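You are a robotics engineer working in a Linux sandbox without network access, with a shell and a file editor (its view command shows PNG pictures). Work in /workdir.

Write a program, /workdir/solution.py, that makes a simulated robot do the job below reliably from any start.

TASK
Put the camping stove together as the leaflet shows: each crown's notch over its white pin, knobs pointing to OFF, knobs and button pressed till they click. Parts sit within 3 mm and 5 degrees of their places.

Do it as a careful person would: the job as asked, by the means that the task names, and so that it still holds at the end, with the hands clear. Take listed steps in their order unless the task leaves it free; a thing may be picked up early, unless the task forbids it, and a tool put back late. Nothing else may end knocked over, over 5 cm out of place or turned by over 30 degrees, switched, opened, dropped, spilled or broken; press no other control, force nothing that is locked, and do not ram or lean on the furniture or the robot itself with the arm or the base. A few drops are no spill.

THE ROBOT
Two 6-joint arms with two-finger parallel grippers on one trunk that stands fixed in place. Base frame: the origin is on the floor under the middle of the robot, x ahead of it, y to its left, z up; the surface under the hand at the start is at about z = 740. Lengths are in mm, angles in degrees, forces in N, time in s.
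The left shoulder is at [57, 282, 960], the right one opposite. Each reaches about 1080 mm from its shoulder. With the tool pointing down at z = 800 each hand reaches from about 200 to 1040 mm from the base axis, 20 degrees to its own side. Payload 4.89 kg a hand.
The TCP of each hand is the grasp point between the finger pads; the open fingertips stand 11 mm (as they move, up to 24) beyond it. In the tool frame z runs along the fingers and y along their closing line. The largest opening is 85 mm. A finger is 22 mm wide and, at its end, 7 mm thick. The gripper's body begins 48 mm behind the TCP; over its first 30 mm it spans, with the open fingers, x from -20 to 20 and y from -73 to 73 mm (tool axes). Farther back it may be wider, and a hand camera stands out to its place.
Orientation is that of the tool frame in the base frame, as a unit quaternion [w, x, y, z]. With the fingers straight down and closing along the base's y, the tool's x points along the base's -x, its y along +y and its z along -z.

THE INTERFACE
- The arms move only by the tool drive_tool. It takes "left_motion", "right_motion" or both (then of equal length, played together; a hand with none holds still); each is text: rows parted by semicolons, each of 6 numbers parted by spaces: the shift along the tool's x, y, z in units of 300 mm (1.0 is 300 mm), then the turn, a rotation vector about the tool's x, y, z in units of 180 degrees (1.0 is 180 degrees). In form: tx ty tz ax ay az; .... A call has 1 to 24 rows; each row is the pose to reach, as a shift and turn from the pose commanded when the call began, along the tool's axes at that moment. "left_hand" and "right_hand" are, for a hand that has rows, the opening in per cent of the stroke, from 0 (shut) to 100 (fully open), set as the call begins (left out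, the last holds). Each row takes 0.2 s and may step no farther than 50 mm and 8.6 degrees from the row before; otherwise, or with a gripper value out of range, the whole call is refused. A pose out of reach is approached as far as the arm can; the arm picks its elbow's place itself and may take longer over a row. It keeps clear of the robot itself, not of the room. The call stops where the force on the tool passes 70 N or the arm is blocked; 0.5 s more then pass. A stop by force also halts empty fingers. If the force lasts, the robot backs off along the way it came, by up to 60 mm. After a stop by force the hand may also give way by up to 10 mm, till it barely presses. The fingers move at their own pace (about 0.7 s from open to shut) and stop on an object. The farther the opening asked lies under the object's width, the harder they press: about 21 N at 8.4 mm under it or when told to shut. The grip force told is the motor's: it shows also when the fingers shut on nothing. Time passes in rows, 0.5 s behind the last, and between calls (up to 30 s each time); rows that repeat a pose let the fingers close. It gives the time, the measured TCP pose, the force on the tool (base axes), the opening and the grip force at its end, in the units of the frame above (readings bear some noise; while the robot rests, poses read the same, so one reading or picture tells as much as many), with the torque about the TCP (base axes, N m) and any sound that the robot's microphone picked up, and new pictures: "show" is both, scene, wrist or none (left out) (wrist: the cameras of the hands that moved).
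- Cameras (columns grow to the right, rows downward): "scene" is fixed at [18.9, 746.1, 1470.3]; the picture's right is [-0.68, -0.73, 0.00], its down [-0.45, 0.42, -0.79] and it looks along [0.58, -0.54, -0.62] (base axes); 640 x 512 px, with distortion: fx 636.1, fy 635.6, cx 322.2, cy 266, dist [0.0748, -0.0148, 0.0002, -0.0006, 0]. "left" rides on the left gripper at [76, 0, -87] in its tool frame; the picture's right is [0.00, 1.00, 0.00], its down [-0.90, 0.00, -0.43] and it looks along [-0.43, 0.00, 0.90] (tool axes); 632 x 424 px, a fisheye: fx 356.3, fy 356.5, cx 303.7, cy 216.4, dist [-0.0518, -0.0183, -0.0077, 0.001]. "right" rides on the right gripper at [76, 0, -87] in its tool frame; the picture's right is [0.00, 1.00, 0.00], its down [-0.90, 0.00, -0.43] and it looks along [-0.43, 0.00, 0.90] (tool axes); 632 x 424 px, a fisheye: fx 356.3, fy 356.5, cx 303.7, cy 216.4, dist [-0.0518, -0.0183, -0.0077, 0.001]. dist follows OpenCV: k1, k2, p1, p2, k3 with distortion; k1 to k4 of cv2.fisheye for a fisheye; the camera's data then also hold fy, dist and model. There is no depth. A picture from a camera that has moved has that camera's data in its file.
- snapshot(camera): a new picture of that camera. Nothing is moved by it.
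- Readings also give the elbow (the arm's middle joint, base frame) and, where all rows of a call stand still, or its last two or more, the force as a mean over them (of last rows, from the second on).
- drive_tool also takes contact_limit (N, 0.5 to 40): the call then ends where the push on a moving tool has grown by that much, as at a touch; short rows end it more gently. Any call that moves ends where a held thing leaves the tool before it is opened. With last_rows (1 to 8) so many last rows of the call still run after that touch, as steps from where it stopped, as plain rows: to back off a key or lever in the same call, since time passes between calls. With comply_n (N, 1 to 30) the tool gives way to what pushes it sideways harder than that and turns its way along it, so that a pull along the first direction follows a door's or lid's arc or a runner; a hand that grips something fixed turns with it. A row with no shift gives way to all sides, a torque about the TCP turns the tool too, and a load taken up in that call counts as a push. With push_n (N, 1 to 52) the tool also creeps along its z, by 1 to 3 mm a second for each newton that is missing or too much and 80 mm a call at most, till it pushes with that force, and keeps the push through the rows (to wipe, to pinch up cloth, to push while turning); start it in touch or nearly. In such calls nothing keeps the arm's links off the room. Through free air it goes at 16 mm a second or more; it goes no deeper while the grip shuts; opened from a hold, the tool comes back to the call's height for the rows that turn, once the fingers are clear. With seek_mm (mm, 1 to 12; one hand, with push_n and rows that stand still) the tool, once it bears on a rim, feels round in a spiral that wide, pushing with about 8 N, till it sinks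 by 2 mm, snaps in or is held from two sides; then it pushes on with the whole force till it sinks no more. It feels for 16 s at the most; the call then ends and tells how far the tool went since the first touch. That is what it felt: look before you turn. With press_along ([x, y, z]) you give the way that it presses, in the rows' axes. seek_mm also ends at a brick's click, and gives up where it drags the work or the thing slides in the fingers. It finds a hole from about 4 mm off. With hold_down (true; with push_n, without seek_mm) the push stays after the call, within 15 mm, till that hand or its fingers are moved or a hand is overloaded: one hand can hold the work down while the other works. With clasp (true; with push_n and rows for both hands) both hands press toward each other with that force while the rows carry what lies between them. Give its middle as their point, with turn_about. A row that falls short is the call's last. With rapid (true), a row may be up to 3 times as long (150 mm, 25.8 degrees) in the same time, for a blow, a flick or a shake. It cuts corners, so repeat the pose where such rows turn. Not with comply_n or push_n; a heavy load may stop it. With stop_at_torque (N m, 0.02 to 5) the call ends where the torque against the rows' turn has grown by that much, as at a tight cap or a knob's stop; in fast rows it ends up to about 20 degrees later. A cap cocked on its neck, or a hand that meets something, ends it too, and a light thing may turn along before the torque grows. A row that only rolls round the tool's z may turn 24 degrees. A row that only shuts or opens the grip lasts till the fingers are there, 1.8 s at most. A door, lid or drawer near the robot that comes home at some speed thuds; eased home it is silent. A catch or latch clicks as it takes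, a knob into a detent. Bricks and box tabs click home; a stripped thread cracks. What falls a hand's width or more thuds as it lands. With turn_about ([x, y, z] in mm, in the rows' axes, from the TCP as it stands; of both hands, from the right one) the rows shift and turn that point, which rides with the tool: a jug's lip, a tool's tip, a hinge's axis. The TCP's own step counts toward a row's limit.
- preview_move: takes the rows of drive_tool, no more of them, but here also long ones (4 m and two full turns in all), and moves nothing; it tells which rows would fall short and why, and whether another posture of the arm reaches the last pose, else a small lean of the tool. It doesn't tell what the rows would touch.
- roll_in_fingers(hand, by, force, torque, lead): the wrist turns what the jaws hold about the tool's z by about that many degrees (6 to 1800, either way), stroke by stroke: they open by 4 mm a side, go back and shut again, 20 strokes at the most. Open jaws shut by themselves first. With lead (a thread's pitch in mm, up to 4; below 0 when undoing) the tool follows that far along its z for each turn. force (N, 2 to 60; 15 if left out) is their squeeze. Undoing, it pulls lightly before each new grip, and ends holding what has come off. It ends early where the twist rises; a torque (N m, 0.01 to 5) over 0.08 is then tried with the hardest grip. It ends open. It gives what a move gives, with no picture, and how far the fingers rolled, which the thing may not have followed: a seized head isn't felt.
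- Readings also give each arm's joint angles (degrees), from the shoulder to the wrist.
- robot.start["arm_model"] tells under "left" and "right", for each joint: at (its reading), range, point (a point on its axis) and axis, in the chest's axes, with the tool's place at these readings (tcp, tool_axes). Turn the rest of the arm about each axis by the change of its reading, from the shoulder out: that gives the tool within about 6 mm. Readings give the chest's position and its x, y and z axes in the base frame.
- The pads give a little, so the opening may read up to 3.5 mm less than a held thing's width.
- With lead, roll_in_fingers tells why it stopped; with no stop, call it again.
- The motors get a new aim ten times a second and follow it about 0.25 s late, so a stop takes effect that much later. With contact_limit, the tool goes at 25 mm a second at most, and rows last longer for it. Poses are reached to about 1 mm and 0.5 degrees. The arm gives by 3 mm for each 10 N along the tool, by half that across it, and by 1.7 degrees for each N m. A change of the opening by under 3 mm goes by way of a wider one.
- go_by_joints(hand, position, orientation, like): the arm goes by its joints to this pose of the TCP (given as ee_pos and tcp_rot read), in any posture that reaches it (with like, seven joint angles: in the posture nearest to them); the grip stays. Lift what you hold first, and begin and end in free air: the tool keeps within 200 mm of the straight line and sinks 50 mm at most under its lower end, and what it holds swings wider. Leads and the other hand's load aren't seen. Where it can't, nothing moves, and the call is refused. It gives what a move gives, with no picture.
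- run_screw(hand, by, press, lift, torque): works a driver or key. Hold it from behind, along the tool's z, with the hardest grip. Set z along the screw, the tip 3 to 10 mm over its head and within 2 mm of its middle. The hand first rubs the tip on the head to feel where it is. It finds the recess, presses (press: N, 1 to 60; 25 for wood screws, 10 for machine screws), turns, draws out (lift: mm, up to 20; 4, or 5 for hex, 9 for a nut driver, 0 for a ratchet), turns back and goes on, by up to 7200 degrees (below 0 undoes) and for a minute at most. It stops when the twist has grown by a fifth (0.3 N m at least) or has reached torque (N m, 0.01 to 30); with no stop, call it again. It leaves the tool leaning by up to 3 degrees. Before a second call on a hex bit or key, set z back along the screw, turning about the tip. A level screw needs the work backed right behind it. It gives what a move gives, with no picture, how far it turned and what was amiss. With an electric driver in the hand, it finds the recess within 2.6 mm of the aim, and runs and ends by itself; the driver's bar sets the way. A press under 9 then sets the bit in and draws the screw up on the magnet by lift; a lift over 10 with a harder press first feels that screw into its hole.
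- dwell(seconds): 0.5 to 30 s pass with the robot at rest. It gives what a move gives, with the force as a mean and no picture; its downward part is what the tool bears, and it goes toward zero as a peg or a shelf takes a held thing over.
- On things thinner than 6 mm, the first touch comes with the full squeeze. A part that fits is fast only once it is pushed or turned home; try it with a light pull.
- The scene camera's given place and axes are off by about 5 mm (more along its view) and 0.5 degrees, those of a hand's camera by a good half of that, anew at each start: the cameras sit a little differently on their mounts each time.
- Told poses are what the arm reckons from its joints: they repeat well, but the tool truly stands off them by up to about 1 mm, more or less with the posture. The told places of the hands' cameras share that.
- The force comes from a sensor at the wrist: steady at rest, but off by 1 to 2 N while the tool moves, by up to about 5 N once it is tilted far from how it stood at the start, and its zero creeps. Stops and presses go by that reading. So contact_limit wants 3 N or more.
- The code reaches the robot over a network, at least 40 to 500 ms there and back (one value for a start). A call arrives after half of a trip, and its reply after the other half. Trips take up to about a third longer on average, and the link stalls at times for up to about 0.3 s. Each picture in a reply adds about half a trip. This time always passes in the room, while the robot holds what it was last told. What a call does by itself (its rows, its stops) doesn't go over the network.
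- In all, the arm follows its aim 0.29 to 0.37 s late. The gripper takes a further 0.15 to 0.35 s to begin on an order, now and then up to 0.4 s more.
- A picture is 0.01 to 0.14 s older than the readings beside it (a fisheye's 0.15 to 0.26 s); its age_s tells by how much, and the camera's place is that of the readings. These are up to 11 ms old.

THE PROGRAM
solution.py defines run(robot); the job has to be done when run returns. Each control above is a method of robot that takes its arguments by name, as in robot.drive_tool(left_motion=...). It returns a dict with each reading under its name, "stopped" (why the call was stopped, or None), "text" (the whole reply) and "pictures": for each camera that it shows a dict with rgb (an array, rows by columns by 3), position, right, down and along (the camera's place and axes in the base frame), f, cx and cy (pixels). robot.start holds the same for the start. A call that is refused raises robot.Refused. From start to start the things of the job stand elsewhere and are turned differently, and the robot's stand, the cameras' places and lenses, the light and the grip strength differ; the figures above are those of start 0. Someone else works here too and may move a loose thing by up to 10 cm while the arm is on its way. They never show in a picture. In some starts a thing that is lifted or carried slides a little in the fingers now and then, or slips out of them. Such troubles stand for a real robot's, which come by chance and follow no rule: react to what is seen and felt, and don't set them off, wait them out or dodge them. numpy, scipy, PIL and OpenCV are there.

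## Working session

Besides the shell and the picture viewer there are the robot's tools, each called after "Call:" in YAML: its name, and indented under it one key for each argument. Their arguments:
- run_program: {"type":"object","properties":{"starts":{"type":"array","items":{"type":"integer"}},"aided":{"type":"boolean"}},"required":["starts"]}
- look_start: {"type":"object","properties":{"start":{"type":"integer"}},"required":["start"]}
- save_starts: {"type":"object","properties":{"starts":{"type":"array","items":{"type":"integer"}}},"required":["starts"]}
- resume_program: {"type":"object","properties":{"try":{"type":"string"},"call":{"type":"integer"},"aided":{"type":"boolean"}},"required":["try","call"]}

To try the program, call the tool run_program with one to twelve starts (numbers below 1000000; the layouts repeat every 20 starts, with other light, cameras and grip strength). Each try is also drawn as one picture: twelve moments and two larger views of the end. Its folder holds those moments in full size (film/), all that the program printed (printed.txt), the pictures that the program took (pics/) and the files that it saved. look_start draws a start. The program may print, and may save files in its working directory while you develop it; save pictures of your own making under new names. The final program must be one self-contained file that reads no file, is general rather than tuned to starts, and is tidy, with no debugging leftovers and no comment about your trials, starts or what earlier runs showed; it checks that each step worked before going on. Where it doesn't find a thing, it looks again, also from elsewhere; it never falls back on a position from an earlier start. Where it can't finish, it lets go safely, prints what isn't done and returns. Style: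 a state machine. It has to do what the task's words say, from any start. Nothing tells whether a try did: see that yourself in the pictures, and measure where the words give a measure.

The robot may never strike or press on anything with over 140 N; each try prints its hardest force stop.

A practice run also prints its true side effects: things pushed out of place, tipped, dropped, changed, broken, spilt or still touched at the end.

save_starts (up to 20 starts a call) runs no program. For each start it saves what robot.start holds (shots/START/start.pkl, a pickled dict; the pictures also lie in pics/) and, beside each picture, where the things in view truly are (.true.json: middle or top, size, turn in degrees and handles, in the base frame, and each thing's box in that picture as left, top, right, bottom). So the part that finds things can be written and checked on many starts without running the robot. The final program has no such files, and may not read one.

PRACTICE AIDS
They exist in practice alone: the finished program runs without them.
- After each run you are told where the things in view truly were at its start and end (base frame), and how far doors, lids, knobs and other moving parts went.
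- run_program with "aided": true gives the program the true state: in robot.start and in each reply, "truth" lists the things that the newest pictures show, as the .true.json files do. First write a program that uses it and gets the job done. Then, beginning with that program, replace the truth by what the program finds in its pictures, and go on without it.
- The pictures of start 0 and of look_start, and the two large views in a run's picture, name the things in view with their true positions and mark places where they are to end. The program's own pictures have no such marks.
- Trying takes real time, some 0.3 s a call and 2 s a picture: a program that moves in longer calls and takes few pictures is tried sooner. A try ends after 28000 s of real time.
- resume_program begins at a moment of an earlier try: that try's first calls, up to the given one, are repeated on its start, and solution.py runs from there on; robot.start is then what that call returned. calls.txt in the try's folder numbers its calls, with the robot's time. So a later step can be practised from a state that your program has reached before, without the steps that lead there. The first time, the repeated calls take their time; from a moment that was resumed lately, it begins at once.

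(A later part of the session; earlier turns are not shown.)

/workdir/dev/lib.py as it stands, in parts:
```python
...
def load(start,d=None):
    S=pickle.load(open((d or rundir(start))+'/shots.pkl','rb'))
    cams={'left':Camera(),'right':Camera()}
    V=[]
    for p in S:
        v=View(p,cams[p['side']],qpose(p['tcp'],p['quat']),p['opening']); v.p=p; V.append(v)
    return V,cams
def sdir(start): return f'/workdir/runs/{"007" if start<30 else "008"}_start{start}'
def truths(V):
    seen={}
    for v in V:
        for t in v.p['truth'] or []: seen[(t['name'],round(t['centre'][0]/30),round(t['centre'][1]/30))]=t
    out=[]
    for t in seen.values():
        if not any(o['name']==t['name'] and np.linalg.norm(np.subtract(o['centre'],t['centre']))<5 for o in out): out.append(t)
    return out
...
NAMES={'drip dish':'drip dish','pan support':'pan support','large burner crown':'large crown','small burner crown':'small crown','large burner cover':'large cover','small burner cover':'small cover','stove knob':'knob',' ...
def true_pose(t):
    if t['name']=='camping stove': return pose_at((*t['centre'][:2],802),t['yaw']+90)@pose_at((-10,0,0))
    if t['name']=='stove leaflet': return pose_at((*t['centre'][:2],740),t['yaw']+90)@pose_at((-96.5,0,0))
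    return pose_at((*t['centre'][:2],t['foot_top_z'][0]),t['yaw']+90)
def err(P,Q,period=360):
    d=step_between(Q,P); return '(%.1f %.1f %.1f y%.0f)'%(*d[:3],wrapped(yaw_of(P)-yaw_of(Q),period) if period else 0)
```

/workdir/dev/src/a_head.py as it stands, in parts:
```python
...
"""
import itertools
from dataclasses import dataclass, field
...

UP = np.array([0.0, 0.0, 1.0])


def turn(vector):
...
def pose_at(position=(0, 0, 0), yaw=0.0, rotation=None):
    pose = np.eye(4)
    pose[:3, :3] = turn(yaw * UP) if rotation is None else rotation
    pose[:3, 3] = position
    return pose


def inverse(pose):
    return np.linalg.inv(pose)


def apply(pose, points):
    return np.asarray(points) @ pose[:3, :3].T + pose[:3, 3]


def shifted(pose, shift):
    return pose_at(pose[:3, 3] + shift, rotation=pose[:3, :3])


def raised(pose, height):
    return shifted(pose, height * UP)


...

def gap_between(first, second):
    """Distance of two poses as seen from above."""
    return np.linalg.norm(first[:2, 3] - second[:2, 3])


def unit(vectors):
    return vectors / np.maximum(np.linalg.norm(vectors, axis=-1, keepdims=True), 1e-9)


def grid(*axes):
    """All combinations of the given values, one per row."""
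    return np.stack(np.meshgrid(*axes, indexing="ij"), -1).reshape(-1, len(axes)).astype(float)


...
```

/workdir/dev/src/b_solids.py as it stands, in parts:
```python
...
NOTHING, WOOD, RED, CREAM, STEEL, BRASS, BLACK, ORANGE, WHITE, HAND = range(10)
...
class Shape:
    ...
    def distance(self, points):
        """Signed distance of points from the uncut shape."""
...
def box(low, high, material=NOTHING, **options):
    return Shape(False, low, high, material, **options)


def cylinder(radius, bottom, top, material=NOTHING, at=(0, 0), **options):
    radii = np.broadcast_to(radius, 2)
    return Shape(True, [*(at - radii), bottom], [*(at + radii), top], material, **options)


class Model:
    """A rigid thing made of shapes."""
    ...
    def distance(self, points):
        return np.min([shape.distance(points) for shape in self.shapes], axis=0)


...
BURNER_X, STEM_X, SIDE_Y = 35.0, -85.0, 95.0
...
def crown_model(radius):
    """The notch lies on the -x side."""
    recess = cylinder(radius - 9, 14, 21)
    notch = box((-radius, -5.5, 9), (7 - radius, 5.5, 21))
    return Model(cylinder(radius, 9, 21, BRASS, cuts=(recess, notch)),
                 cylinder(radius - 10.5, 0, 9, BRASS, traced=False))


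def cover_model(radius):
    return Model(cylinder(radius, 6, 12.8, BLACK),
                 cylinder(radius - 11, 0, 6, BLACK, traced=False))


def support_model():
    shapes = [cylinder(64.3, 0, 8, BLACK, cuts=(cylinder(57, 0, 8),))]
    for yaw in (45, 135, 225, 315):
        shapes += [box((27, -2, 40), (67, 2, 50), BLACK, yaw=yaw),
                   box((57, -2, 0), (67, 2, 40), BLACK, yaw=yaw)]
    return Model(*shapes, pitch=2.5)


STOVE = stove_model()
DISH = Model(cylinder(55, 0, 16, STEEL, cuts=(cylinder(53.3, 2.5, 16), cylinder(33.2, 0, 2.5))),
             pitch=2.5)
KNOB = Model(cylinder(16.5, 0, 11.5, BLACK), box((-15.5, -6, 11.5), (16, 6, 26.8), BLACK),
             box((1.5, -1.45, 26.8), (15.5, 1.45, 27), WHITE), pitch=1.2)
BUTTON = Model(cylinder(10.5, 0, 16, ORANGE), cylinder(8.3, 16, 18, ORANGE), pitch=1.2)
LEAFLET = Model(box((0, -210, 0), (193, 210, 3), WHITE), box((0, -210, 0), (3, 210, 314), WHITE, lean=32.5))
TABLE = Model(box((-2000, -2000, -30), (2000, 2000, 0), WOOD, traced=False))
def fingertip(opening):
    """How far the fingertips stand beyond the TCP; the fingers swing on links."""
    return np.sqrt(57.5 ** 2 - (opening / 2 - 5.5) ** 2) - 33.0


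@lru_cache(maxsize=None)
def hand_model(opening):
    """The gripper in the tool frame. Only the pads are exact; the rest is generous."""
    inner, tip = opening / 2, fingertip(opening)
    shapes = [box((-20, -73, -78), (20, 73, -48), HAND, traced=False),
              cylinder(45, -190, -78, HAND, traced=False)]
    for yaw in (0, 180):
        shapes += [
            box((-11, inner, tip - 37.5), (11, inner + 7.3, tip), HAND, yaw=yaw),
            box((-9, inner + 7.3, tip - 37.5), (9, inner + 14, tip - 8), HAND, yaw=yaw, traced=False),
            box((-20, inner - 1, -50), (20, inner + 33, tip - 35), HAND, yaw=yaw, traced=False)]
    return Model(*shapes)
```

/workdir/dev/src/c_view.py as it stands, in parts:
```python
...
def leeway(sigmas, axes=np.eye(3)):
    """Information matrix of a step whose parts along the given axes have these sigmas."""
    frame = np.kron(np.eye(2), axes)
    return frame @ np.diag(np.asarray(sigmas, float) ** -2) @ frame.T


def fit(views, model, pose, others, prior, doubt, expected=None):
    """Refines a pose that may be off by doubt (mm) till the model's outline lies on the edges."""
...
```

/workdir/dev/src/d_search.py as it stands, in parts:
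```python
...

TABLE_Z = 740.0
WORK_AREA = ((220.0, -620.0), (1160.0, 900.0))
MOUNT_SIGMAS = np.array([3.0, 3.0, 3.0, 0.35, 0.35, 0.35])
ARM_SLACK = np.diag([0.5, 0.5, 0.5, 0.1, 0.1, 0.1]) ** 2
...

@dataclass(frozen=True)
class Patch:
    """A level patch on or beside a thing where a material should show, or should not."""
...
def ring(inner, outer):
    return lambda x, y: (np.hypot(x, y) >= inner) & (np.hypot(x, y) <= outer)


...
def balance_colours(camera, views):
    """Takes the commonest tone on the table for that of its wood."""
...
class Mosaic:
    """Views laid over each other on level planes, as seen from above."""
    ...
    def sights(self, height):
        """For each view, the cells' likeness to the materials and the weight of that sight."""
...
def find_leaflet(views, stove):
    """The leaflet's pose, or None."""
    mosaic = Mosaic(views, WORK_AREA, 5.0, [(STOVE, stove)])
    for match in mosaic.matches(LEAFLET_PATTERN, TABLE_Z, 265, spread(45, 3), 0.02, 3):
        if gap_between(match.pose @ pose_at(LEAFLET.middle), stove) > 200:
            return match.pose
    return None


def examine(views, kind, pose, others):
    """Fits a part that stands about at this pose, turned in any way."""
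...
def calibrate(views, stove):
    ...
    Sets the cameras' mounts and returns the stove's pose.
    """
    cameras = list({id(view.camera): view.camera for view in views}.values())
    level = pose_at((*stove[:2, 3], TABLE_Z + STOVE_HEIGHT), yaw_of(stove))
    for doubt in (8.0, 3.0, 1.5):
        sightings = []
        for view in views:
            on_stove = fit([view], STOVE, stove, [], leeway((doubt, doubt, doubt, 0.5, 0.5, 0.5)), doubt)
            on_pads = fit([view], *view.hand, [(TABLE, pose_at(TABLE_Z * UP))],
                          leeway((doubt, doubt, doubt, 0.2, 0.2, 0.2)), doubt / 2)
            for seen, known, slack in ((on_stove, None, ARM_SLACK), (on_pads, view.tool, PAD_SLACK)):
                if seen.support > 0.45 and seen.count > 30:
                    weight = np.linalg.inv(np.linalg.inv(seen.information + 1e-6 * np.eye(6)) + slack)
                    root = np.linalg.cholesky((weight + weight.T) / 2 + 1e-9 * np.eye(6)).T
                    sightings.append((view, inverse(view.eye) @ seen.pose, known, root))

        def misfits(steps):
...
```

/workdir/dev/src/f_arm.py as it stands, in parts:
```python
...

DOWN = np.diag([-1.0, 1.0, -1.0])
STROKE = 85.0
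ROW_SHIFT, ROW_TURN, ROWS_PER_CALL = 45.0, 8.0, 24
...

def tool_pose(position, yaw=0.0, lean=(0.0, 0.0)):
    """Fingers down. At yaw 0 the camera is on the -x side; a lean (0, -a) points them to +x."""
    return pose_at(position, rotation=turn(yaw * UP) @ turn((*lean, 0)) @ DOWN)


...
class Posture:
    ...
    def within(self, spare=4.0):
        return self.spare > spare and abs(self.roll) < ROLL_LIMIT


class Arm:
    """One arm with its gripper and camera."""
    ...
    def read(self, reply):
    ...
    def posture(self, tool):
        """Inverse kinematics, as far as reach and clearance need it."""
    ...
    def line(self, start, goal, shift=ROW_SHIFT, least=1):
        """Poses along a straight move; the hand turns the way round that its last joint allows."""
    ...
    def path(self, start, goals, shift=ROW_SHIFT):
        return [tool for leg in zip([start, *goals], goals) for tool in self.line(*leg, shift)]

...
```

```bash
cd /workdir/dev; python - <<'E'
s=open('src/b_solids.py').read()
a=s.index('@lru_cache(maxsize=None)\ndef hand_model')
s=s[:a]+'''@lru_cache(maxsize=None)
def hand_model(opening):
    """The gripper and its camera in the tool frame. Only the pads' faces are exact."""
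    inner, tip = opening / 2, fingertip(opening)
    rough = [((-20, -73, -78), (20, 73, -48)), ((30, -25, -125), (105, 25, -72))]
    finger = [((-11, inner, tip - 37.5), (11, inner + 7, tip)),
              ((-9, inner + 7, tip - 37.5), (9, inner + 14, tip - 8)),
              ((-20, inner - 1, -50), (20, inner + 33, tip - 35))]
    shapes = [cylinder(45, -240, -78, HAND, traced=False)]
    shapes += [box(*corners, HAND, traced=False) for corners in rough]
    for yaw in (0, 180):
        shapes.append(box((-11, inner, tip - 37.5), (11, inner + 0.02, tip), HAND, yaw=yaw))
        shapes += [box(*corners, HAND, yaw=yaw, traced=False) for corners in finger]
    return Model(*shapes)


def separation(first, second, horizon=40.0):
    """Distance between two placed models, each given as (model, pose), up to the horizon."""
    nearest = horizon
    for (model, pose), (other, other_pose) in ((first, second), (second, first)):
        points = apply(inverse(pose) @ other_pose, other.skin)
        points = points[np.all((points > model.low - nearest) & (points < model.high + nearest), axis=1)]
        if len(points):
            nearest = min(nearest, model.distance(points).min())
    return nearest


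'''
open('src/b_solids.py','w').write(s)

s=open('src/d_search.py').read()
s=s.replace('''            return match.pose
    return None


def examine''','''            scene = [(STOVE, stove), (TABLE, TABLE_POSE)]
            return fit(views, LEAFLET, match.pose, scene, leeway((8, 8, 0.5, 0.1, 0.1, 2)), 8.0).pose
    return None


def examine''')
s=s.replace("TABLE_Z = 740.0\n","TABLE_Z = 740.0\nTABLE_POSE = pose_at(TABLE_Z * UP)\n").replace("[(TABLE, pose_at(TABLE_Z * UP))]","[(TABLE, TABLE_POSE)]")
open('src/d_search.py','w').write(s+'\n\n')

# the tool-pose helpers are needed by the parts
s=open('src/f_arm.py').read()
a=s.index('def tool_pose'); b=s.index('@dataclass\nclass Posture')
helpers=s[a:b]; s=s[:a]+s[b:]; s=s.replace("DOWN = np.diag([-1.0, 1.0, -1.0])\n","")
open('src/f_arm.py','w').write(s+'\n\n')
s=open('src/a_head.py').read()
s=s.replace("UP = np.array([0.0, 0.0, 1.0])\n","UP = np.array([0.0, 0.0, 1.0])\nDOWN = np.diag([-1.0, 1.0, -1.0])\n").replace("def gap_between",helpers+"def gap_between")
open('src/a_head.py','w').write(s)
E
cat > src/e_parts.py <<'E'
# --------------------------------------------------------------------------
# The parts, and how to hold them
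# --------------------------------------------------------------------------

PITCHES = (0, 10, -10, 18, -18, 26, -26)
ALL_ROUND = tuple(range(0, 360, 15))


@dataclass(frozen=True, eq=False)
class Grip:
    tool: np.ndarray        # the tool's pose in the part's frame
    width: float            # the opening that holds the part
    opening: float          # the opening to come down with
    pitch: float
    cost: float


def grips(yaws, tips, width, opening, offset=(0, 0), cost=0.0):
    """Grips at these yaws with the fingertips this high, each also pitched about the closing line."""
    found = []
    for yaw, pitch in itertools.product(yaws, PITCHES):
        height = tips + 8 * np.sin(np.radians(abs(pitch)))
        at_tips = pose_at(yaw=yaw) @ tool_pose((*offset, height), lean=(0, -pitch))
        tool = at_tips @ pose_at(-fingertip(width) * UP)
        found.append(Grip(tool, width, opening, pitch, cost + abs(pitch) / 12))
    return tuple(found)


@dataclass(frozen=True, eq=False)
class Kind:
    name: str
    model: Model
    radius: float
    period: float           # turn after which it looks the same; 0 for a round part
    seat: float             # height of its foot over the stove's top when in place
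    pattern: tuple
    grips: tuple
    clicks: bool = False


def disc_pattern(material, radius, height):
    return (Patch(material, height, ring(0, radius - 2)),
            Patch(material, height, ring(radius + 4, radius + 9), False))


def ring_pattern(material, inner, outer, height):
    return (Patch(material, height, ring(inner, outer)),
            Patch(material, height, ring(inner - 18, inner - 8), False),
            Patch(material, height, ring(outer + 7, outer + 13), False))


def crown_kind(name, radius):
    clear_of_notch = np.arange(-60, 61, 15)
    width, opening = 2 * radius, 2 * radius + 20
    return Kind(name, crown_model(radius), radius, 360, 5, disc_pattern(BRASS, radius, 16),
                grips(clear_of_notch, 10, width, opening)
                + grips(clear_of_notch + 180, 10, width, opening, cost=0.3))


def cover_kind(name, radius):
    return Kind(name, cover_model(radius), radius, 0, 20, disc_pattern(BLACK, radius, 10),
                grips(ALL_ROUND, 5.5, 2 * radius, 2 * radius + 20))


PRONGS = np.arange(45, 360, 90)
DRIP_DISH = Kind("drip dish", DISH, 55, 0, 0, ring_pattern(STEEL, 37, 52, 8),
                 grips(ALL_ROUND, 6.5, 4.8, 24, (0, 53.5)) + grips(ALL_ROUND, 6.5, 4.8, 24, (0, -53.5)))
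LARGE_CROWN, SMALL_CROWN = crown_kind("large crown", 28.5), crown_kind("small crown", 22.5)
LARGE_COVER, SMALL_COVER = cover_kind("large cover", 29), cover_kind("small cover", 23)
PAN_SUPPORT = Kind("pan support", support_model(), 67, 90, 0, ring_pattern(BLACK, 58, 63.5, 5),
                   grips(PRONGS, 38, 4.8, 24, (-38, 0)) + grips(PRONGS, 38, 4.8, 24, (38, 0), cost=0.3))
STOVE_KNOB = Kind("knob", KNOB, 16.5, 360, 2, disc_pattern(BLACK, 16.5, 11),
                  grips((0, 180), 14, 12, 28) + grips(ALL_ROUND, 3.5, 33, 50, cost=2.5), clicks=True)
IGNITER = Kind("igniter button", BUTTON, 10.5, 0, 2, disc_pattern(ORANGE, 10.5, 11),
               grips(ALL_ROUND, 6, 21, 39), clicks=True)

# The leaflet's steps: what goes where on the stove.
LEFT_BURNER, RIGHT_BURNER = (BURNER_X, SIDE_Y), (BURNER_X, -SIDE_Y)
LEAFLET_STEPS = (
    ("left drip dish", DRIP_DISH, LEFT_BURNER), ("right drip dish", DRIP_DISH, RIGHT_BURNER),
    ("large crown", LARGE_CROWN, LEFT_BURNER), ("small crown", SMALL_CROWN, RIGHT_BURNER),
    ("large cover", LARGE_COVER, LEFT_BURNER), ("small cover", SMALL_COVER, RIGHT_BURNER),
    ("left pan support", PAN_SUPPORT, LEFT_BURNER), ("right pan support", PAN_SUPPORT, RIGHT_BURNER),
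    ("left knob", STOVE_KNOB, (STEM_X, SIDE_Y)), ("right knob", STOVE_KNOB, (STEM_X, -SIDE_Y)),
    ("igniter button", IGNITER, (STEM_X, 0)))


@dataclass(eq=False)
class Part:
    """A part with its place on the stove, and what is known of it."""
    name: str
    kind: Kind
    place: tuple
    pose: np.ndarray = None
    done: bool = False
    tries: int = 0

    def seat(self, stove):
        return stove @ pose_at((*self.place, self.kind.seat))


E
cat > src/g_plan.py <<'E'
# --------------------------------------------------------------------------
# The table, and planning on it
# --------------------------------------------------------------------------

CARRY_Z = 950.0
APPROACH = 60.0             # height over a grip or a goal from which the hand comes straight down
LINK_RADIUS = 55.0
RELEASE_GAP = 14.0


class World:
    """What stands on the table."""

    def __init__(self):
        self.stove = self.leaflet = self.room = None
        self.parts = [Part(*step) for step in LEAFLET_STEPS]

    def fixtures(self):
        return [(model, pose) for model, pose in ((STOVE, self.stove), (LEAFLET, self.leaflet))
                if pose is not None]

    def solids(self, *without):
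        return self.fixtures() + [(part.kind.model, part.pose) for part in self.parts
                                  if part.pose is not None and part not in without]

    def scene(self, *without):
        return self.solids(*without) + [(TABLE, TABLE_POSE)]

    def move_stove(self, pose):
        for part in self.parts:
            if part.done:
                part.pose = pose @ inverse(self.stove) @ part.pose
        self.stove = pose

    def map_room(self, views):
        """Notes how far each place is from whatever is neither bare table nor a known thing."""
        mosaic = Mosaic(views, WORK_AREA, 5.0, [])
        free = np.any([(likeness[:, WOOD] > 0.3) & (weight[:, 0] > 0.003)
                       for likeness, weight in mosaic.sights(TABLE_Z)], axis=0)
        cells = np.c_[mosaic.cells, np.full(len(free), TABLE_Z)]
        for model, pose in self.solids():
            free |= np.all(np.abs(apply(inverse(pose), cells) - model.middle)[:, :2]
                           < (model.high - model.middle)[:2] + 15, axis=1)
        free = cv2.morphologyEx(free.reshape(mosaic.shape).astype(np.uint8), cv2.MORPH_CLOSE, np.ones((3, 3)))
        self.room = mosaic.pitch * cv2.distanceTransform(np.pad(free[1:-1, 1:-1], 1), cv2.DIST_L2, 5)

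    def room_at(self, points):
        cells = np.clip(np.round((points[:, :2] - WORK_AREA[0]) / 5), 0, np.array(self.room.shape) - 1)
        return self.room[tuple(cells.astype(int).T)]

    def clearance(self, arm, tool, opening, solids, load=None):
        """How near the hand, its load (model, pose in the tool frame) and the arm come to the solids."""
        moving = [(hand_model(opening), tool)] + ([(load[0], tool @ load[1])] if load else [])
        joints = arm.posture(tool).joints
        links = np.vstack([np.linspace(a, b, 6) for a, b in zip(joints, joints[1:])])
        nearest = 40.0
        for model, pose in solids:
            if model is LEAFLET:
                nearest = min(nearest, model.distance(apply(inverse(pose), links)).min() - LINK_RADIUS)
            for thing, place in moving:
                apart = np.linalg.norm(apply(pose, model.middle) - apply(place, thing.middle))
                if apart < model.extent + thing.extent + nearest:
                    nearest = min(nearest, separation((model, pose), (thing, place), nearest))
        return nearest

    def effort(self, arm, tool, opening, solids):
        """The cost of bringing a hand straight down to a pose; infinite where it can't be done."""
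        low, high = arm.posture(tool), arm.posture(raised(tool, APPROACH))
        if not (low.within(8) and high.within(6)):
            return np.inf
        clearance = self.clearance(arm, tool, opening, solids)
        skin = apply(tool, hand_model(opening).skin)
        room = self.room_at(skin[skin[:, 2] < TABLE_Z + 200]).min(initial=30)
        return np.inf if clearance < 3 else (
            3 * max(0, 1 - clearance / 25) ** 2 + 0.8 * (1 - room / 30) + (abs(low.roll) / 170) ** 2
            + max(0, 1 - high.spare / 30) + max(0, low.spare - 590) / 25)

    def free_spots(self, arms, part):
        """Places on the table where both hands can easily handle a part, the best first."""
        points = np.c_[grid(np.arange(300, 900, 20), np.arange(-300, 400, 20)), np.full(30 * 35, TABLE_Z)]
        room = self.room_at(points) + 20
        for model, pose in self.solids(part):
            room = np.minimum(room, model.distance(apply(inverse(pose), points))
                              + (0 if model in (STOVE, LEAFLET) else 20))
        room -= part.kind.radius
        stretch = np.max([np.linalg.norm(points[:, :2] - arm.shoulder[:2], axis=1) for arm in arms], axis=0)
        worth = np.minimum(room, 90) - np.maximum(stretch - 780, 0) - 0.02 * np.linalg.norm(
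            points - part.seat(self.stove)[:3, 3], axis=1)
        spots = []
        for index in np.argsort(-worth):
            if room[index] > 30 and all(np.linalg.norm(points[index] - spot) > 70 for spot in spots):
                spots.append(points[index])
        return spots[:4]

    def beside(self, part):
        """The solids that are in the way when a part is handled at its place on the stove."""
        stack = [other for other in self.parts if other.place == part.place and (other.done or other is part)]
        return [solid for solid in self.solids(*stack) if solid[0] is not STOVE]


@dataclass
class Plan:
    arm: "Arm"
    grip: Grip
    goal: np.ndarray        # for the part: in the stove's frame if seating, else in the base frame
    seating: bool
    cost: float


def turns_of(kind):
    return np.arange(0, 360, kind.period or 15)


def plan_transfer(world, arms, part, seating, shunned=()):
    """The cheapest way to take a part to its seat, or else to a free spot; None if there is none."""
    on_seat = gap_between(part.pose, part.seat(world.stove)) < 15
    at_start = world.beside(part) if on_seat else world.solids(part)
    if seating:
        goals = [part.seat(world.stove) @ pose_at(yaw=yaw) for yaw in turns_of(part.kind)]
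        at_goal = world.beside(part)
    else:
        goals = [pose_at(spot, yaw) for spot in world.free_spots(arms, part) for yaw in range(0, 360, 45)]
        at_goal = world.solids(part)

    best, picks = None, []
    for arm, grip in itertools.product(arms, part.kind.grips):
        if (arm, grip) not in shunned and not (seating and abs(grip.pitch) > 20):
            picks.append((grip.cost, len(picks), False, arm, grip))
    heapq.heapify(picks)
    while picks and (best is None or picks[0][0] < best.cost - 0.15):
        cost, index, checked, arm, grip = heapq.heappop(picks)
        start = part.pose @ grip.tool
        if not checked:
            cost += world.effort(arm, start, grip.opening, at_start)
            if np.isfinite(cost):
                heapq.heappush(picks, (cost, index, True, arm, grip))
            continue
        for goal in goals:
            end = goal @ grip.tool
            total = cost + abs(arm.posture(end).roll - arm.posture(start).roll) / 400
            total += gap_between(start, end) / 2000
            if best is None or total < best.cost:
                total += world.effort(arm, end, grip.width + RELEASE_GAP, at_goal)
            if total < (best.cost if best else np.inf):
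                best = Plan(arm, grip, inverse(world.stove) @ goal if seating else goal, seating, total)
    return best


def plan_part(world, arms, part, shunned=()):
    """Straight to the seat where that goes well, else by way of a free spot."""
    direct = plan_transfer(world, arms, part, True, shunned)
    if direct is not None and direct.cost < 5:
        return direct
    relay = plan_transfer(world, arms, part, False, shunned)
    return relay if direct is None or (relay is not None and relay.cost + 2 < direct.cost) else direct


def within_reach(arm, tool):
    """The pose, drawn towards the shoulder as far as the arm needs."""
    inward = unit((arm.shoulder - tool[:3, 3]) * (1, 1, 0))
    for pull in range(0, 400, 5):
        if arm.posture(shifted(tool, pull * inward)).spare > 10:
            return shifted(tool, pull * inward)
    return tool


def plan_route(world, arm, goal, opening, load=None, without=()):
    """Waypoints to a pose over the things on the table, drawn back from the leaflet as needed."""
    solids = world.solids(*without)
    height = max(CARRY_Z, min(arm.tool[2, 3], goal[2, 3]))
    overhead = [within_reach(arm, raised(tool, max(0, height - tool[2, 3]))) for tool in (arm.tool, goal)]
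    routes = [[goal]] if gap_between(arm.tool, goal) < 130 else []
    routes.append([*overhead, goal])
    for back in (80, 160, 240, 320):
        drawn = [shifted(tool, (-np.clip(tool[0, 3] - 400, 0, back), 0, 0)) for tool in overhead]
        routes.append([overhead[0], *drawn, overhead[1], goal])

    wanted = min([25] + [world.clearance(arm, tool, opening, solids, load) - 2 for tool in (arm.tool, goal)])
    best, least_risk = None, np.inf
    for route in routes:
        risk = 0.0
        for tool in arm.path(arm.tool, route, 30):
            risk += max(0, wanted - world.clearance(arm, tool, opening, solids, load))
            risk += 0 if arm.posture(tool).spare > 0 else 5
        if risk < least_risk:
            best, least_risk = route, risk
        if risk == 0:
            break
    return best


E
sed -i 's/^import itertools/import heapq\nimport itertools/' src/a_head.py
cat > t9.py <<'E'
from lib import *
class Fake:
    def __init__(s,i): s.start=pickle.load(open(f'/workdir/shots/{i%20}/start.pkl','rb'))
for s in map(int,sys.argv[1:]):
    V,c=load(s,sdir(s)); T=truths(V)
    for k in c: balance_colours(c[k],[v for v in V if v.p['side']==k])
    tp=lambda n:[true_pose(t) for t in T if NAMES.get(t['name'],t['name'])==n]
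    W=World(); W.stove=tp('camping stove')[0]; lf=find_leaflet(V,W.stove); W.leaflet=tp('stove leaflet')[0]
    arms=[Arm(Fake(s),k) for k in('left','right')]
    for k in {p.kind for p in W.parts}:
        ps=[p for p in W.parts if p.kind is k]
        for p,q in zip(ps,min(itertools.permutations(tp(k.name)),key=lambda qs:sum(gap_between(q,p.seat(W.stove))**2 for p,q in zip(ps,qs)))): p.pose=q
    W.map_room(V); out=[]; t=time.time()
    for p in W.parts:
        o=''
        for _ in range(3):
            pl=plan_part(W,arms,p)
            if pl is None: o+='NONE'; break
            a=pl.arm; st=p.pose@pl.grip.tool; goal=W.stove@pl.goal if pl.seating else pl.goal
            cl=W.clearance(a,st,pl.grip.opening,W.solids(p))
            a.tool=raised(st,APPROACH); r=plan_route(W,a,raised(goal@pl.grip.tool,APPROACH),pl.grip.width,(p.kind.model,inverse(pl.grip.tool)),[p])
            rc=min(W.clearance(a,x,pl.grip.width,W.solids(p),(p.kind.model,inverse(pl.grip.tool))) for x in a.path(a.tool,r,20))
            o+='%s%.1f%s%s%s%s'%(a.side[0],pl.cost,'p%d'%pl.grip.pitch if pl.grip.pitch else '','c%d'%cl if cl<14 else '','r%d'%rc if rc<14 else '','B' if p.kind is STOVE_KNOB and pl.grip.width>20 else '')
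            p.pose=goal
            if pl.seating: p.done=True; break
            o+='>'
        out.append(o)
    print(s,err(lf,W.leaflet),' '.join(out),'%.0fs'%(time.time()-t),flush=True)
E
export OMP_NUM_THREADS=1; (python t9.py $(seq 20 29) > /tmp/a.txt 2>&1 & python t9.py $(seq 30 39) > /tmp/b.txt 2>&1; wait); cat /tmp/a.txt /tmp/b.txt
```

```text
20 (-0.5 5.0 0.0 y-3) l0.2 r0.2 l0.5 r0.3 l0.6 l0.2 l0.3 l0.3 l1.5c9 l0.2 r0.7 1s
21 (-3.5 2.7 0.0 y-1) l0.2 r0.3 l0.2 l0.5 r0.5 l0.4 l0.3 l0.2 r3.4B r0.9 r0.8 1s
22 (6.4 1.6 0.0 y2) l0.2 r1.6p10 l0.4 r0.3 l0.3 l0.4 l0.3 l0.2 l0.6 r0.6 r0.2 1s
23 (-8.5 3.0 0.0 y0) l0.2 r0.2 l0.2 l0.8 l0.5 r0.2 l0.4 r0.2 l3.3B r1.5 r0.4 1s
24 (-2.5 0.3 0.0 y-2) r0.4 l0.2 r1.0 r1.1 l0.2 l0.3 r0.3 l0.2 l0.9 l0.4 r0.1 1s
25 (-4.5 -1.0 0.0 y0) l0.2 r0.2 l0.2 l0.4 r1.7p18 l0.7 l0.3 l0.2 l0.3 r0.9 r1.6p10 1s
26 (-5.5 0.0 0.0 y0) r0.2 l0.2 l1.1 l0.7 r0.2 l0.1 l0.4 l0.4 l1.5 l1.4 r0.9 1s
27 (-5.5 0.0 0.0 y0) l0.2 r0.1 r0.5 l0.9 l0.1 l0.2 l0.4 l0.3 l1.4 r1.2 r0.6 1s
28 (-9.5 -4.0 0.0 y0) l0.2 r0.2 l0.7 l0.3 l0.2 l0.2 r1.3 l0.2 l0.6 l3.6p-18c8 r0.2 1s
29 (-11.5 -2.7 0.0 y1) l0.2 r0.6 l1.2 l0.6 r1.7p18 l0.4 l0.3 r0.5 l0.8 r1.2 r0.2 1s
30 (-5.5 0.3 0.0 y1) l0.2 r0.2 l0.6 l0.3 l0.4 l0.3 l0.4 r0.2 l0.7 l0.5 r0.3 1s
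31 (-7.6 -2.6 0.0 y-2) r0.3 l0.2 l0.4 r0.4 l0.2 l0.2 l0.3 l0.4 l0.5 r1.8 l0.3 1s
32 (-2.5 -4.0 0.0 y0) l0.2 r0.1 l0.5 r0.2 l0.2 l0.2 l0.4 r0.3 l0.3 r2.2p-10 l0.2 1s
33 (-6.5 1.0 0.0 y-3) l0.1 r0.2 r0.8 r0.1 l0.3 l0.2 r0.3 r0.2 r2.4p-10 r4.3p-18c6 r0.2 1s
34 (-11.5 3.0 0.0 y0) r0.2 l0.2 l0.7 l1.0 l0.1 l0.2 r0.3 l0.4 r3.3B l1.8p-10 r0.2 1s
35 (-3.5 -1.3 0.0 y-1) l0.2 r0.2 l3.3p-18 r0.3 r0.5 l0.3 l0.3 r0.3 l1.1 r0.4 r0.2 1s
36 (-5.6 0.4 0.0 y-2) l0.2 l0.1 l1.0 r0.3 l0.3 l0.2 l0.4 l0.3 l3.2B l1.7c11 r0.2 1s
37 (-4.6 2.4 0.0 y-2) r0.2 l0.3 l0.8 l0.7 r0.2 l0.1 l0.2 l0.4 r2.1 l1.0 l0.4 1s
38 (-4.5 1.3 0.0 y-2) r0.3 l0.3 r0.7 l0.7 r0.3 l0.3 r0.5 r0.5 l0.7 l0.4 r0.5 1s
39 (5.5 4.0 0.0 y0) l0.2 r0.1 l0.5 l0.6 l0.2 l2.2c6 l0.3 l0.3 l1.3 r2.5p26>l0.8 r1.2c13 1s
```

```bash
cd /workdir && ls dev dev/src && wc -l dev/src/* && cat dev/src/a_head.py dev/src/b_solids.py
```

```text
dev:
base.py
camvar.py
col.py
ex1.py
ex2.py
ex3.py
ex4.py
g1.pkl
g2.pkl
g3.pkl
lay.py
lib.py
m.png
m2.png
m3.png
m4.png
m5.png
meas1.py
meas2.py
meas3.py
meas4.py
mont.py
plotlay.py
sc0.png
sc12.png
sc16.png
sc4.png
sc8.png
src
t1.py
t2.py
t3.py
t4.py
t4r.py
t5.py
t6.py
t7.py
t8.py
t9.py
truth.py
vis0.py
z_survey.py

dev/src:
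a_head.py
b_solids.py
c_view.py
d_search.py
e_parts.py
f_arm.py
g_plan.py
  114 dev/src/a_head.py
  221 dev/src/b_solids.py
  216 dev/src/c_view.py
  218 dev/src/d_search.py
  101 dev/src/e_parts.py
   97 dev/src/f_arm.py
  191 dev/src/g_plan.py
 1158 total
"""Puts a two-burner camping stove together with a two-armed robot.

The job runs as a state machine (class Job). It surveys the table with the hand
cameras, calibrates them, and then takes the parts in the leaflet's order: drip
dishes, crowns, covers, pan supports, knobs, igniter button. Things are located
by fitting the outlines of simple solid models to the pictures.

Lengths are in mm, angles in degrees, forces in N. A pose is a 4 x 4 matrix.
"""
import heapq
import itertools
from dataclasses import dataclass, field
from enum import Enum, auto
from functools import cached_property, lru_cache
from typing import Callable

import cv2
import numpy as np
from scipy.optimize import least_squares
from scipy.spatial.transform import Rotation

# --------------------------------------------------------------------------
# Poses
# --------------------------------------------------------------------------

UP = np.array([0.0, 0.0, 1.0])
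DOWN = np.diag([-1.0, 1.0, -1.0])


def turn(vector):
    """Rotation matrix of a rotation vector."""
    return Rotation.from_rotvec(vector, degrees=True).as_matrix()


def turn_vector(rotation):
    return Rotation.from_matrix(rotation).as_rotvec(degrees=True)


def pose_at(position=(0, 0, 0), yaw=0.0, rotation=None):
    pose = np.eye(4)
    pose[:3, :3] = turn(yaw * UP) if rotation is None else rotation
    pose[:3, 3] = position
    return pose


def inverse(pose):
    return np.linalg.inv(pose)


def apply(pose, points):
    return np.asarray(points) @ pose[:3, :3].T + pose[:3, 3]


def shifted(pose, shift):
    return pose_at(pose[:3, 3] + shift, rotation=pose[:3, :3])


def raised(pose, height):
    return shifted(pose, height * UP)


def nudged(pose, step):
    """The pose shifted by step[:3] and turned about its origin by step[3:]."""
    return pose_at(pose[:3, 3] + step[:3], rotation=turn(step[3:]) @ pose[:3, :3])


def step_between(first, second):
    """The step that nudges the first pose into the second."""
    return np.r_[second[:3, 3] - first[:3, 3], turn_vector(second[:3, :3] @ first[:3, :3].T)]


def wrapped(angle, period=360.0):
    return (angle + period / 2) % period - period / 2


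def yaw_of(pose):
    return np.degrees(np.arctan2(pose[1, 0], pose[0, 0]))


def tilt_of(pose):
    return np.degrees(np.arccos(np.clip(pose[2, 2], -1, 1)))


def tool_pose(position, yaw=0.0, lean=(0.0, 0.0)):
    """Fingers down. At yaw 0 the camera is on the -x side; a lean (0, -a) points them to +x."""
    return pose_at(position, rotation=turn(yaw * UP) @ turn((*lean, 0)) @ DOWN)


def yaw_and_lean(tool):
    x, y, z, w = Rotation.from_matrix(tool[:3, :3] @ DOWN).as_quat()
    yaw = wrapped(2 * np.degrees(np.arctan2(z, w)))
    return yaw, turn_vector(turn(-yaw * UP) @ tool[:3, :3] @ DOWN)[:2]


def gap_between(first, second):
    """Distance of two poses as seen from above."""
    return np.linalg.norm(first[:2, 3] - second[:2, 3])


def unit(vectors):
    return vectors / np.maximum(np.linalg.norm(vectors, axis=-1, keepdims=True), 1e-9)


def grid(*axes):
    """All combinations of the given values, one per row."""
    return np.stack(np.meshgrid(*axes, indexing="ij"), -1).reshape(-1, len(axes)).astype(float)


def spread(half, pitch):
    """Evenly spaced values from -half to half, zero among them."""
    count = int(np.ceil(half / pitch))
    return np.linspace(-half, half, 2 * count + 1)


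# --------------------------------------------------------------------------
# Solid models
# --------------------------------------------------------------------------

NOTHING, WOOD, RED, CREAM, STEEL, BRASS, BLACK, ORANGE, WHITE, HAND = range(10)
EDGE_PITCH = 1.5


class Shape:
    """A box or an upright cylinder, less the shapes that are cut out of it."""

    def __init__(self, is_round, low, high, material, yaw=0.0, lean=0.0, cuts=(), traced=True):
        low, high = np.array(low, float), np.array(high, float)
        self.is_round, self.material, self.cuts, self.traced = is_round, material, cuts, traced
        self.half = (high - low) / 2
        self.pose = pose_at(rotation=turn(yaw * UP) @ turn((0, lean, 0))) @ pose_at((low + high) / 2)
        self.to_local = inverse(self.pose)

    def span(self, origin, rays):
        """Where rays enter and leave the uncut shape, and the axes of those two faces."""
        start = apply(self.to_local, origin) / self.half
        along = rays @ self.to_local[:3, :3].T / self.half
        along[np.abs(along) < 1e-9] = 1e-9
        a, b = (-1 - start) / along, (1 - start) / along
        near, far = np.minimum(a, b), np.maximum(a, b)
        if self.is_round:
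            square = along[:, 0] ** 2 + along[:, 1] ** 2
            middle = -(along[:, :2] @ start[:2]) / square
            half = middle ** 2 - (start[:2] @ start[:2] - 1) / square
            half = np.where(half > 0, np.sqrt(np.abs(half)), -np.inf)
            near[:, :2], far[:, :2] = (middle - half)[:, None], (middle + half)[:, None]
        return near.max(1), far.min(1), near.argmax(1), far.argmin(1)

    def hit(self, origin, rays):
        """Distance to the first hit of each ray (inf for none) and the axis of the face hit."""
        enter, leave, face, _ = self.span(origin, rays)
        spans = [cut.span(origin, rays) for cut in self.cuts]
        for cut_enter, cut_leave, _, cut_face in spans + spans[:-1]:
            within = (cut_enter <= enter + 1e-6) & (enter < cut_leave)
            enter, face = np.where(within, cut_leave, enter), np.where(within, cut_face, face)
        return np.where((enter < leave - 1e-6) & (enter > 0), enter, np.inf), face

    def distance(self, points):
        """Signed distance of points from the uncut shape."""
        local = np.abs(apply(self.to_local, points))
        if self.is_round:
            over = np.stack([np.hypot(local[:, 0], local[:, 1]) - self.half[0],
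                             local[:, 2] - self.half[2]], 1)
        else:
            over = local - self.half
        return np.linalg.norm(np.maximum(over, 0), axis=1) + np.minimum(over.max(1), 0)

    def edges(self, pitch):
        """Points along the shape's edges, and the edges' directions there."""
        points, tangents = [], []
        if self.is_round:
            count = max(12, int(2 * np.pi * self.half[0] / pitch))
            angles = np.arange(count) * 2 * np.pi / count
            for end in (-1, 1):
                points.append(np.c_[np.cos(angles), np.sin(angles), np.full(count, end)])
                tangents.append(np.c_[-np.sin(angles), np.cos(angles), np.zeros(count)])
        else:
            for axis, a, b in itertools.product(range(3), (-1, 1), (-1, 1)):
                count = int(round(2 * self.half[axis] / pitch))
                along = (np.arange(count) + 0.5) * 2 / max(count, 1) - 1
                points.append(np.roll(np.c_[along, np.full(count, a), np.full(count, b)], axis, 1))
                tangents.append(np.tile(np.eye(3)[axis], (count, 1)))
        return (apply(self.pose, np.vstack(points) * self.half),
                unit(np.vstack(tangents) * self.half) @ self.pose[:3, :3].T)

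    def flanks(self, eye):
        """Points along the two side lines of a cylinder as seen from the eye, and directions."""
        x, y, _ = apply(self.to_local, eye)
        count = int(2 * self.half[2] / EDGE_PITCH)
        if not self.is_round or count < 3 or np.hypot(x, y) < 1.5 * self.half[0]:
            return np.empty((0, 3)), np.empty((0, 3))
        angles = np.arctan2(y, x) + np.array([-1, 1]) * np.arccos(self.half[0] / np.hypot(x, y))
        angle, height = grid(angles, np.linspace(-0.8, 0.8, count)).T
        points = np.c_[np.cos(angle), np.sin(angle), height] * self.half
        return apply(self.pose, points), np.tile(UP, (len(points), 1))


def box(low, high, material=NOTHING, **options):
    return Shape(False, low, high, material, **options)


def cylinder(radius, bottom, top, material=NOTHING, at=(0, 0), **options):
    radii = np.broadcast_to(radius, 2)
    return Shape(True, [*(at - radii), bottom], [*(at + radii), top], material, **options)


class Model:
    """A rigid thing made of shapes."""

    def __init__(self, *shapes, pitch=EDGE_PITCH):
        self.shapes, self.pitch = shapes, pitch
        corners = np.vstack([apply(s.pose, grid(*[(-1, 1)] * 3) * s.half) for s in shapes])
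        self.low, self.high = corners.min(0), corners.max(0)
        self.middle = (self.low + self.high) / 2
        self.extent = np.linalg.norm(self.high - self.middle)

    @cached_property
    def edges(self):
        return [part.edges(self.pitch) for shape in self.shapes if shape.traced
                for part in (shape, *shape.cuts)]

    @cached_property
    def skin(self):
        """Points on the model, for keeping it clear of other things."""
        return np.vstack([shape.edges(10.0)[0] for shape in self.shapes])

    def outline(self, eye):
        """Points and directions of all lines that may show to the eye."""
        lines = self.edges + [shape.flanks(eye) for shape in self.shapes if shape.traced]
        return np.vstack([p for p, _ in lines]), np.vstack([t for _, t in lines])

    def distance(self, points):
        return np.min([shape.distance(points) for shape in self.shapes], axis=0)


def cast(scene, origin, rays):
    """First hits of rays in a list of (model, pose): distance, list index, material, face axis."""
    depth = np.full(len(rays), np.inf)
    owner, material, face = (np.full(len(rays), value) for value in (-1, NOTHING, 0))
    for index, (model, pose) in enumerate(scene):
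        middle = apply(pose, model.middle) - origin
        near = np.flatnonzero(middle @ middle - (rays @ middle) ** 2 < model.extent ** 2)
        if len(near) == 0:
            continue
        local_origin, local_rays = apply(inverse(pose), origin), rays[near] @ pose[:3, :3]
        for shape in model.shapes:
            distance, axis = shape.hit(local_origin, local_rays)
            first = distance < depth[near]
            where = near[first]
            depth[where], face[where] = distance[first], axis[first]
            owner[where], material[where] = index, shape.material
    return depth, owner, material, face


# The stove's origin is in the middle of its top, with x towards its back.
STOVE_HEIGHT = 62.0
BURNER_X, STEM_X, SIDE_Y = 35.0, -85.0, 95.0


def stove_model():
    shapes = [box((-125, -190, -STOVE_HEIGHT), (125, 190, -0.2), RED, traced=False),
              box((125, -145, -42), (145, -125, -26), BRASS, traced=False),
              box((-116.1, -170, -0.2), (-50, 170, 0), CREAM)]
    for y, cup in ((SIDE_Y, 23.0), (-SIDE_Y, 17.0)):
        shapes += [cylinder(32.4, 1.2, 1.8, STEEL, (BURNER_X, y)),
                   cylinder(cup, 0, 14, STEEL, (BURNER_X, y), traced=False),
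                   cylinder(2.5, 0, 22, WHITE, (BURNER_X - cup - 3, y), traced=False),
                   cylinder((6.9, 4.15), 0, 0.05, ORANGE, (STEM_X - 0.1, y + 30)),
                   cylinder((3.9, 2.55), 0, 0.05, ORANGE, (STEM_X - 20.1, y + 24))]
    shapes += [cylinder(3, 0, 14, BRASS, (STEM_X, y), traced=False) for y in (SIDE_Y, 0, -SIDE_Y)]
    return Model(*shapes, pitch=2.5)


def crown_model(radius):
    """The notch lies on the -x side."""
    recess = cylinder(radius - 9, 14, 21)
    notch = box((-radius, -5.5, 9), (7 - radius, 5.5, 21))
    return Model(cylinder(radius, 9, 21, BRASS, cuts=(recess, notch)),
                 cylinder(radius - 10.5, 0, 9, BRASS, traced=False))


def cover_model(radius):
    return Model(cylinder(radius, 6, 12.8, BLACK),
                 cylinder(radius - 11, 0, 6, BLACK, traced=False))


def support_model():
    shapes = [cylinder(64.3, 0, 8, BLACK, cuts=(cylinder(57, 0, 8),))]
    for yaw in (45, 135, 225, 315):
        shapes += [box((27, -2, 40), (67, 2, 50), BLACK, yaw=yaw),
                   box((57, -2, 0), (67, 2, 40), BLACK, yaw=yaw)]
    return Model(*shapes, pitch=2.5)


STOVE = stove_model()
DISH = Model(cylinder(55, 0, 16, STEEL, cuts=(cylinder(53.3, 2.5, 16), cylinder(33.2, 0, 2.5))),
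             pitch=2.5)
KNOB = Model(cylinder(16.5, 0, 11.5, BLACK), box((-15.5, -6, 11.5), (16, 6, 26.8), BLACK),
             box((1.5, -1.45, 26.8), (15.5, 1.45, 27), WHITE), pitch=1.2)
BUTTON = Model(cylinder(10.5, 0, 16, ORANGE), cylinder(8.3, 16, 18, ORANGE), pitch=1.2)
LEAFLET = Model(box((0, -210, 0), (193, 210, 3), WHITE), box((0, -210, 0), (3, 210, 314), WHITE, lean=32.5))
TABLE = Model(box((-2000, -2000, -30), (2000, 2000, 0), WOOD, traced=False))


def fingertip(opening):
    """How far the fingertips stand beyond the TCP; the fingers swing on links."""
    return np.sqrt(57.5 ** 2 - (opening / 2 - 5.5) ** 2) - 33.0


@lru_cache(maxsize=None)
def hand_model(opening):
    """The gripper and its camera in the tool frame. Only the pads' faces are exact."""
    inner, tip = opening / 2, fingertip(opening)
    rough = [((-20, -73, -78), (20, 73, -48)), ((30, -25, -125), (105, 25, -72))]
    finger = [((-11, inner, tip - 37.5), (11, inner + 7, tip)),
              ((-9, inner + 7, tip - 37.5), (9, inner + 14, tip - 8)),
              ((-20, inner - 1, -50), (20, inner + 33, tip - 35))]
    shapes = [cylinder(45, -240, -78, HAND, traced=False)]
    shapes += [box(*corners, HAND, traced=False) for corners in rough]
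    for yaw in (0, 180):
        shapes.append(box((-11, inner, tip - 37.5), (11, inner + 0.02, tip), HAND, yaw=yaw))
        shapes += [box(*corners, HAND, yaw=yaw, traced=False) for corners in finger]
    return Model(*shapes)


def separation(first, second, horizon=40.0):
    """Distance between two placed models, each given as (model, pose), up to the horizon."""
    nearest = horizon
    for (model, pose), (other, other_pose) in ((first, second), (second, first)):
        points = apply(inverse(pose) @ other_pose, other.skin)
        points = points[np.all((points > model.low - nearest) & (points < model.high + nearest), axis=1)]
        if len(points):
            nearest = min(nearest, model.distance(points).min())
    return nearest
```

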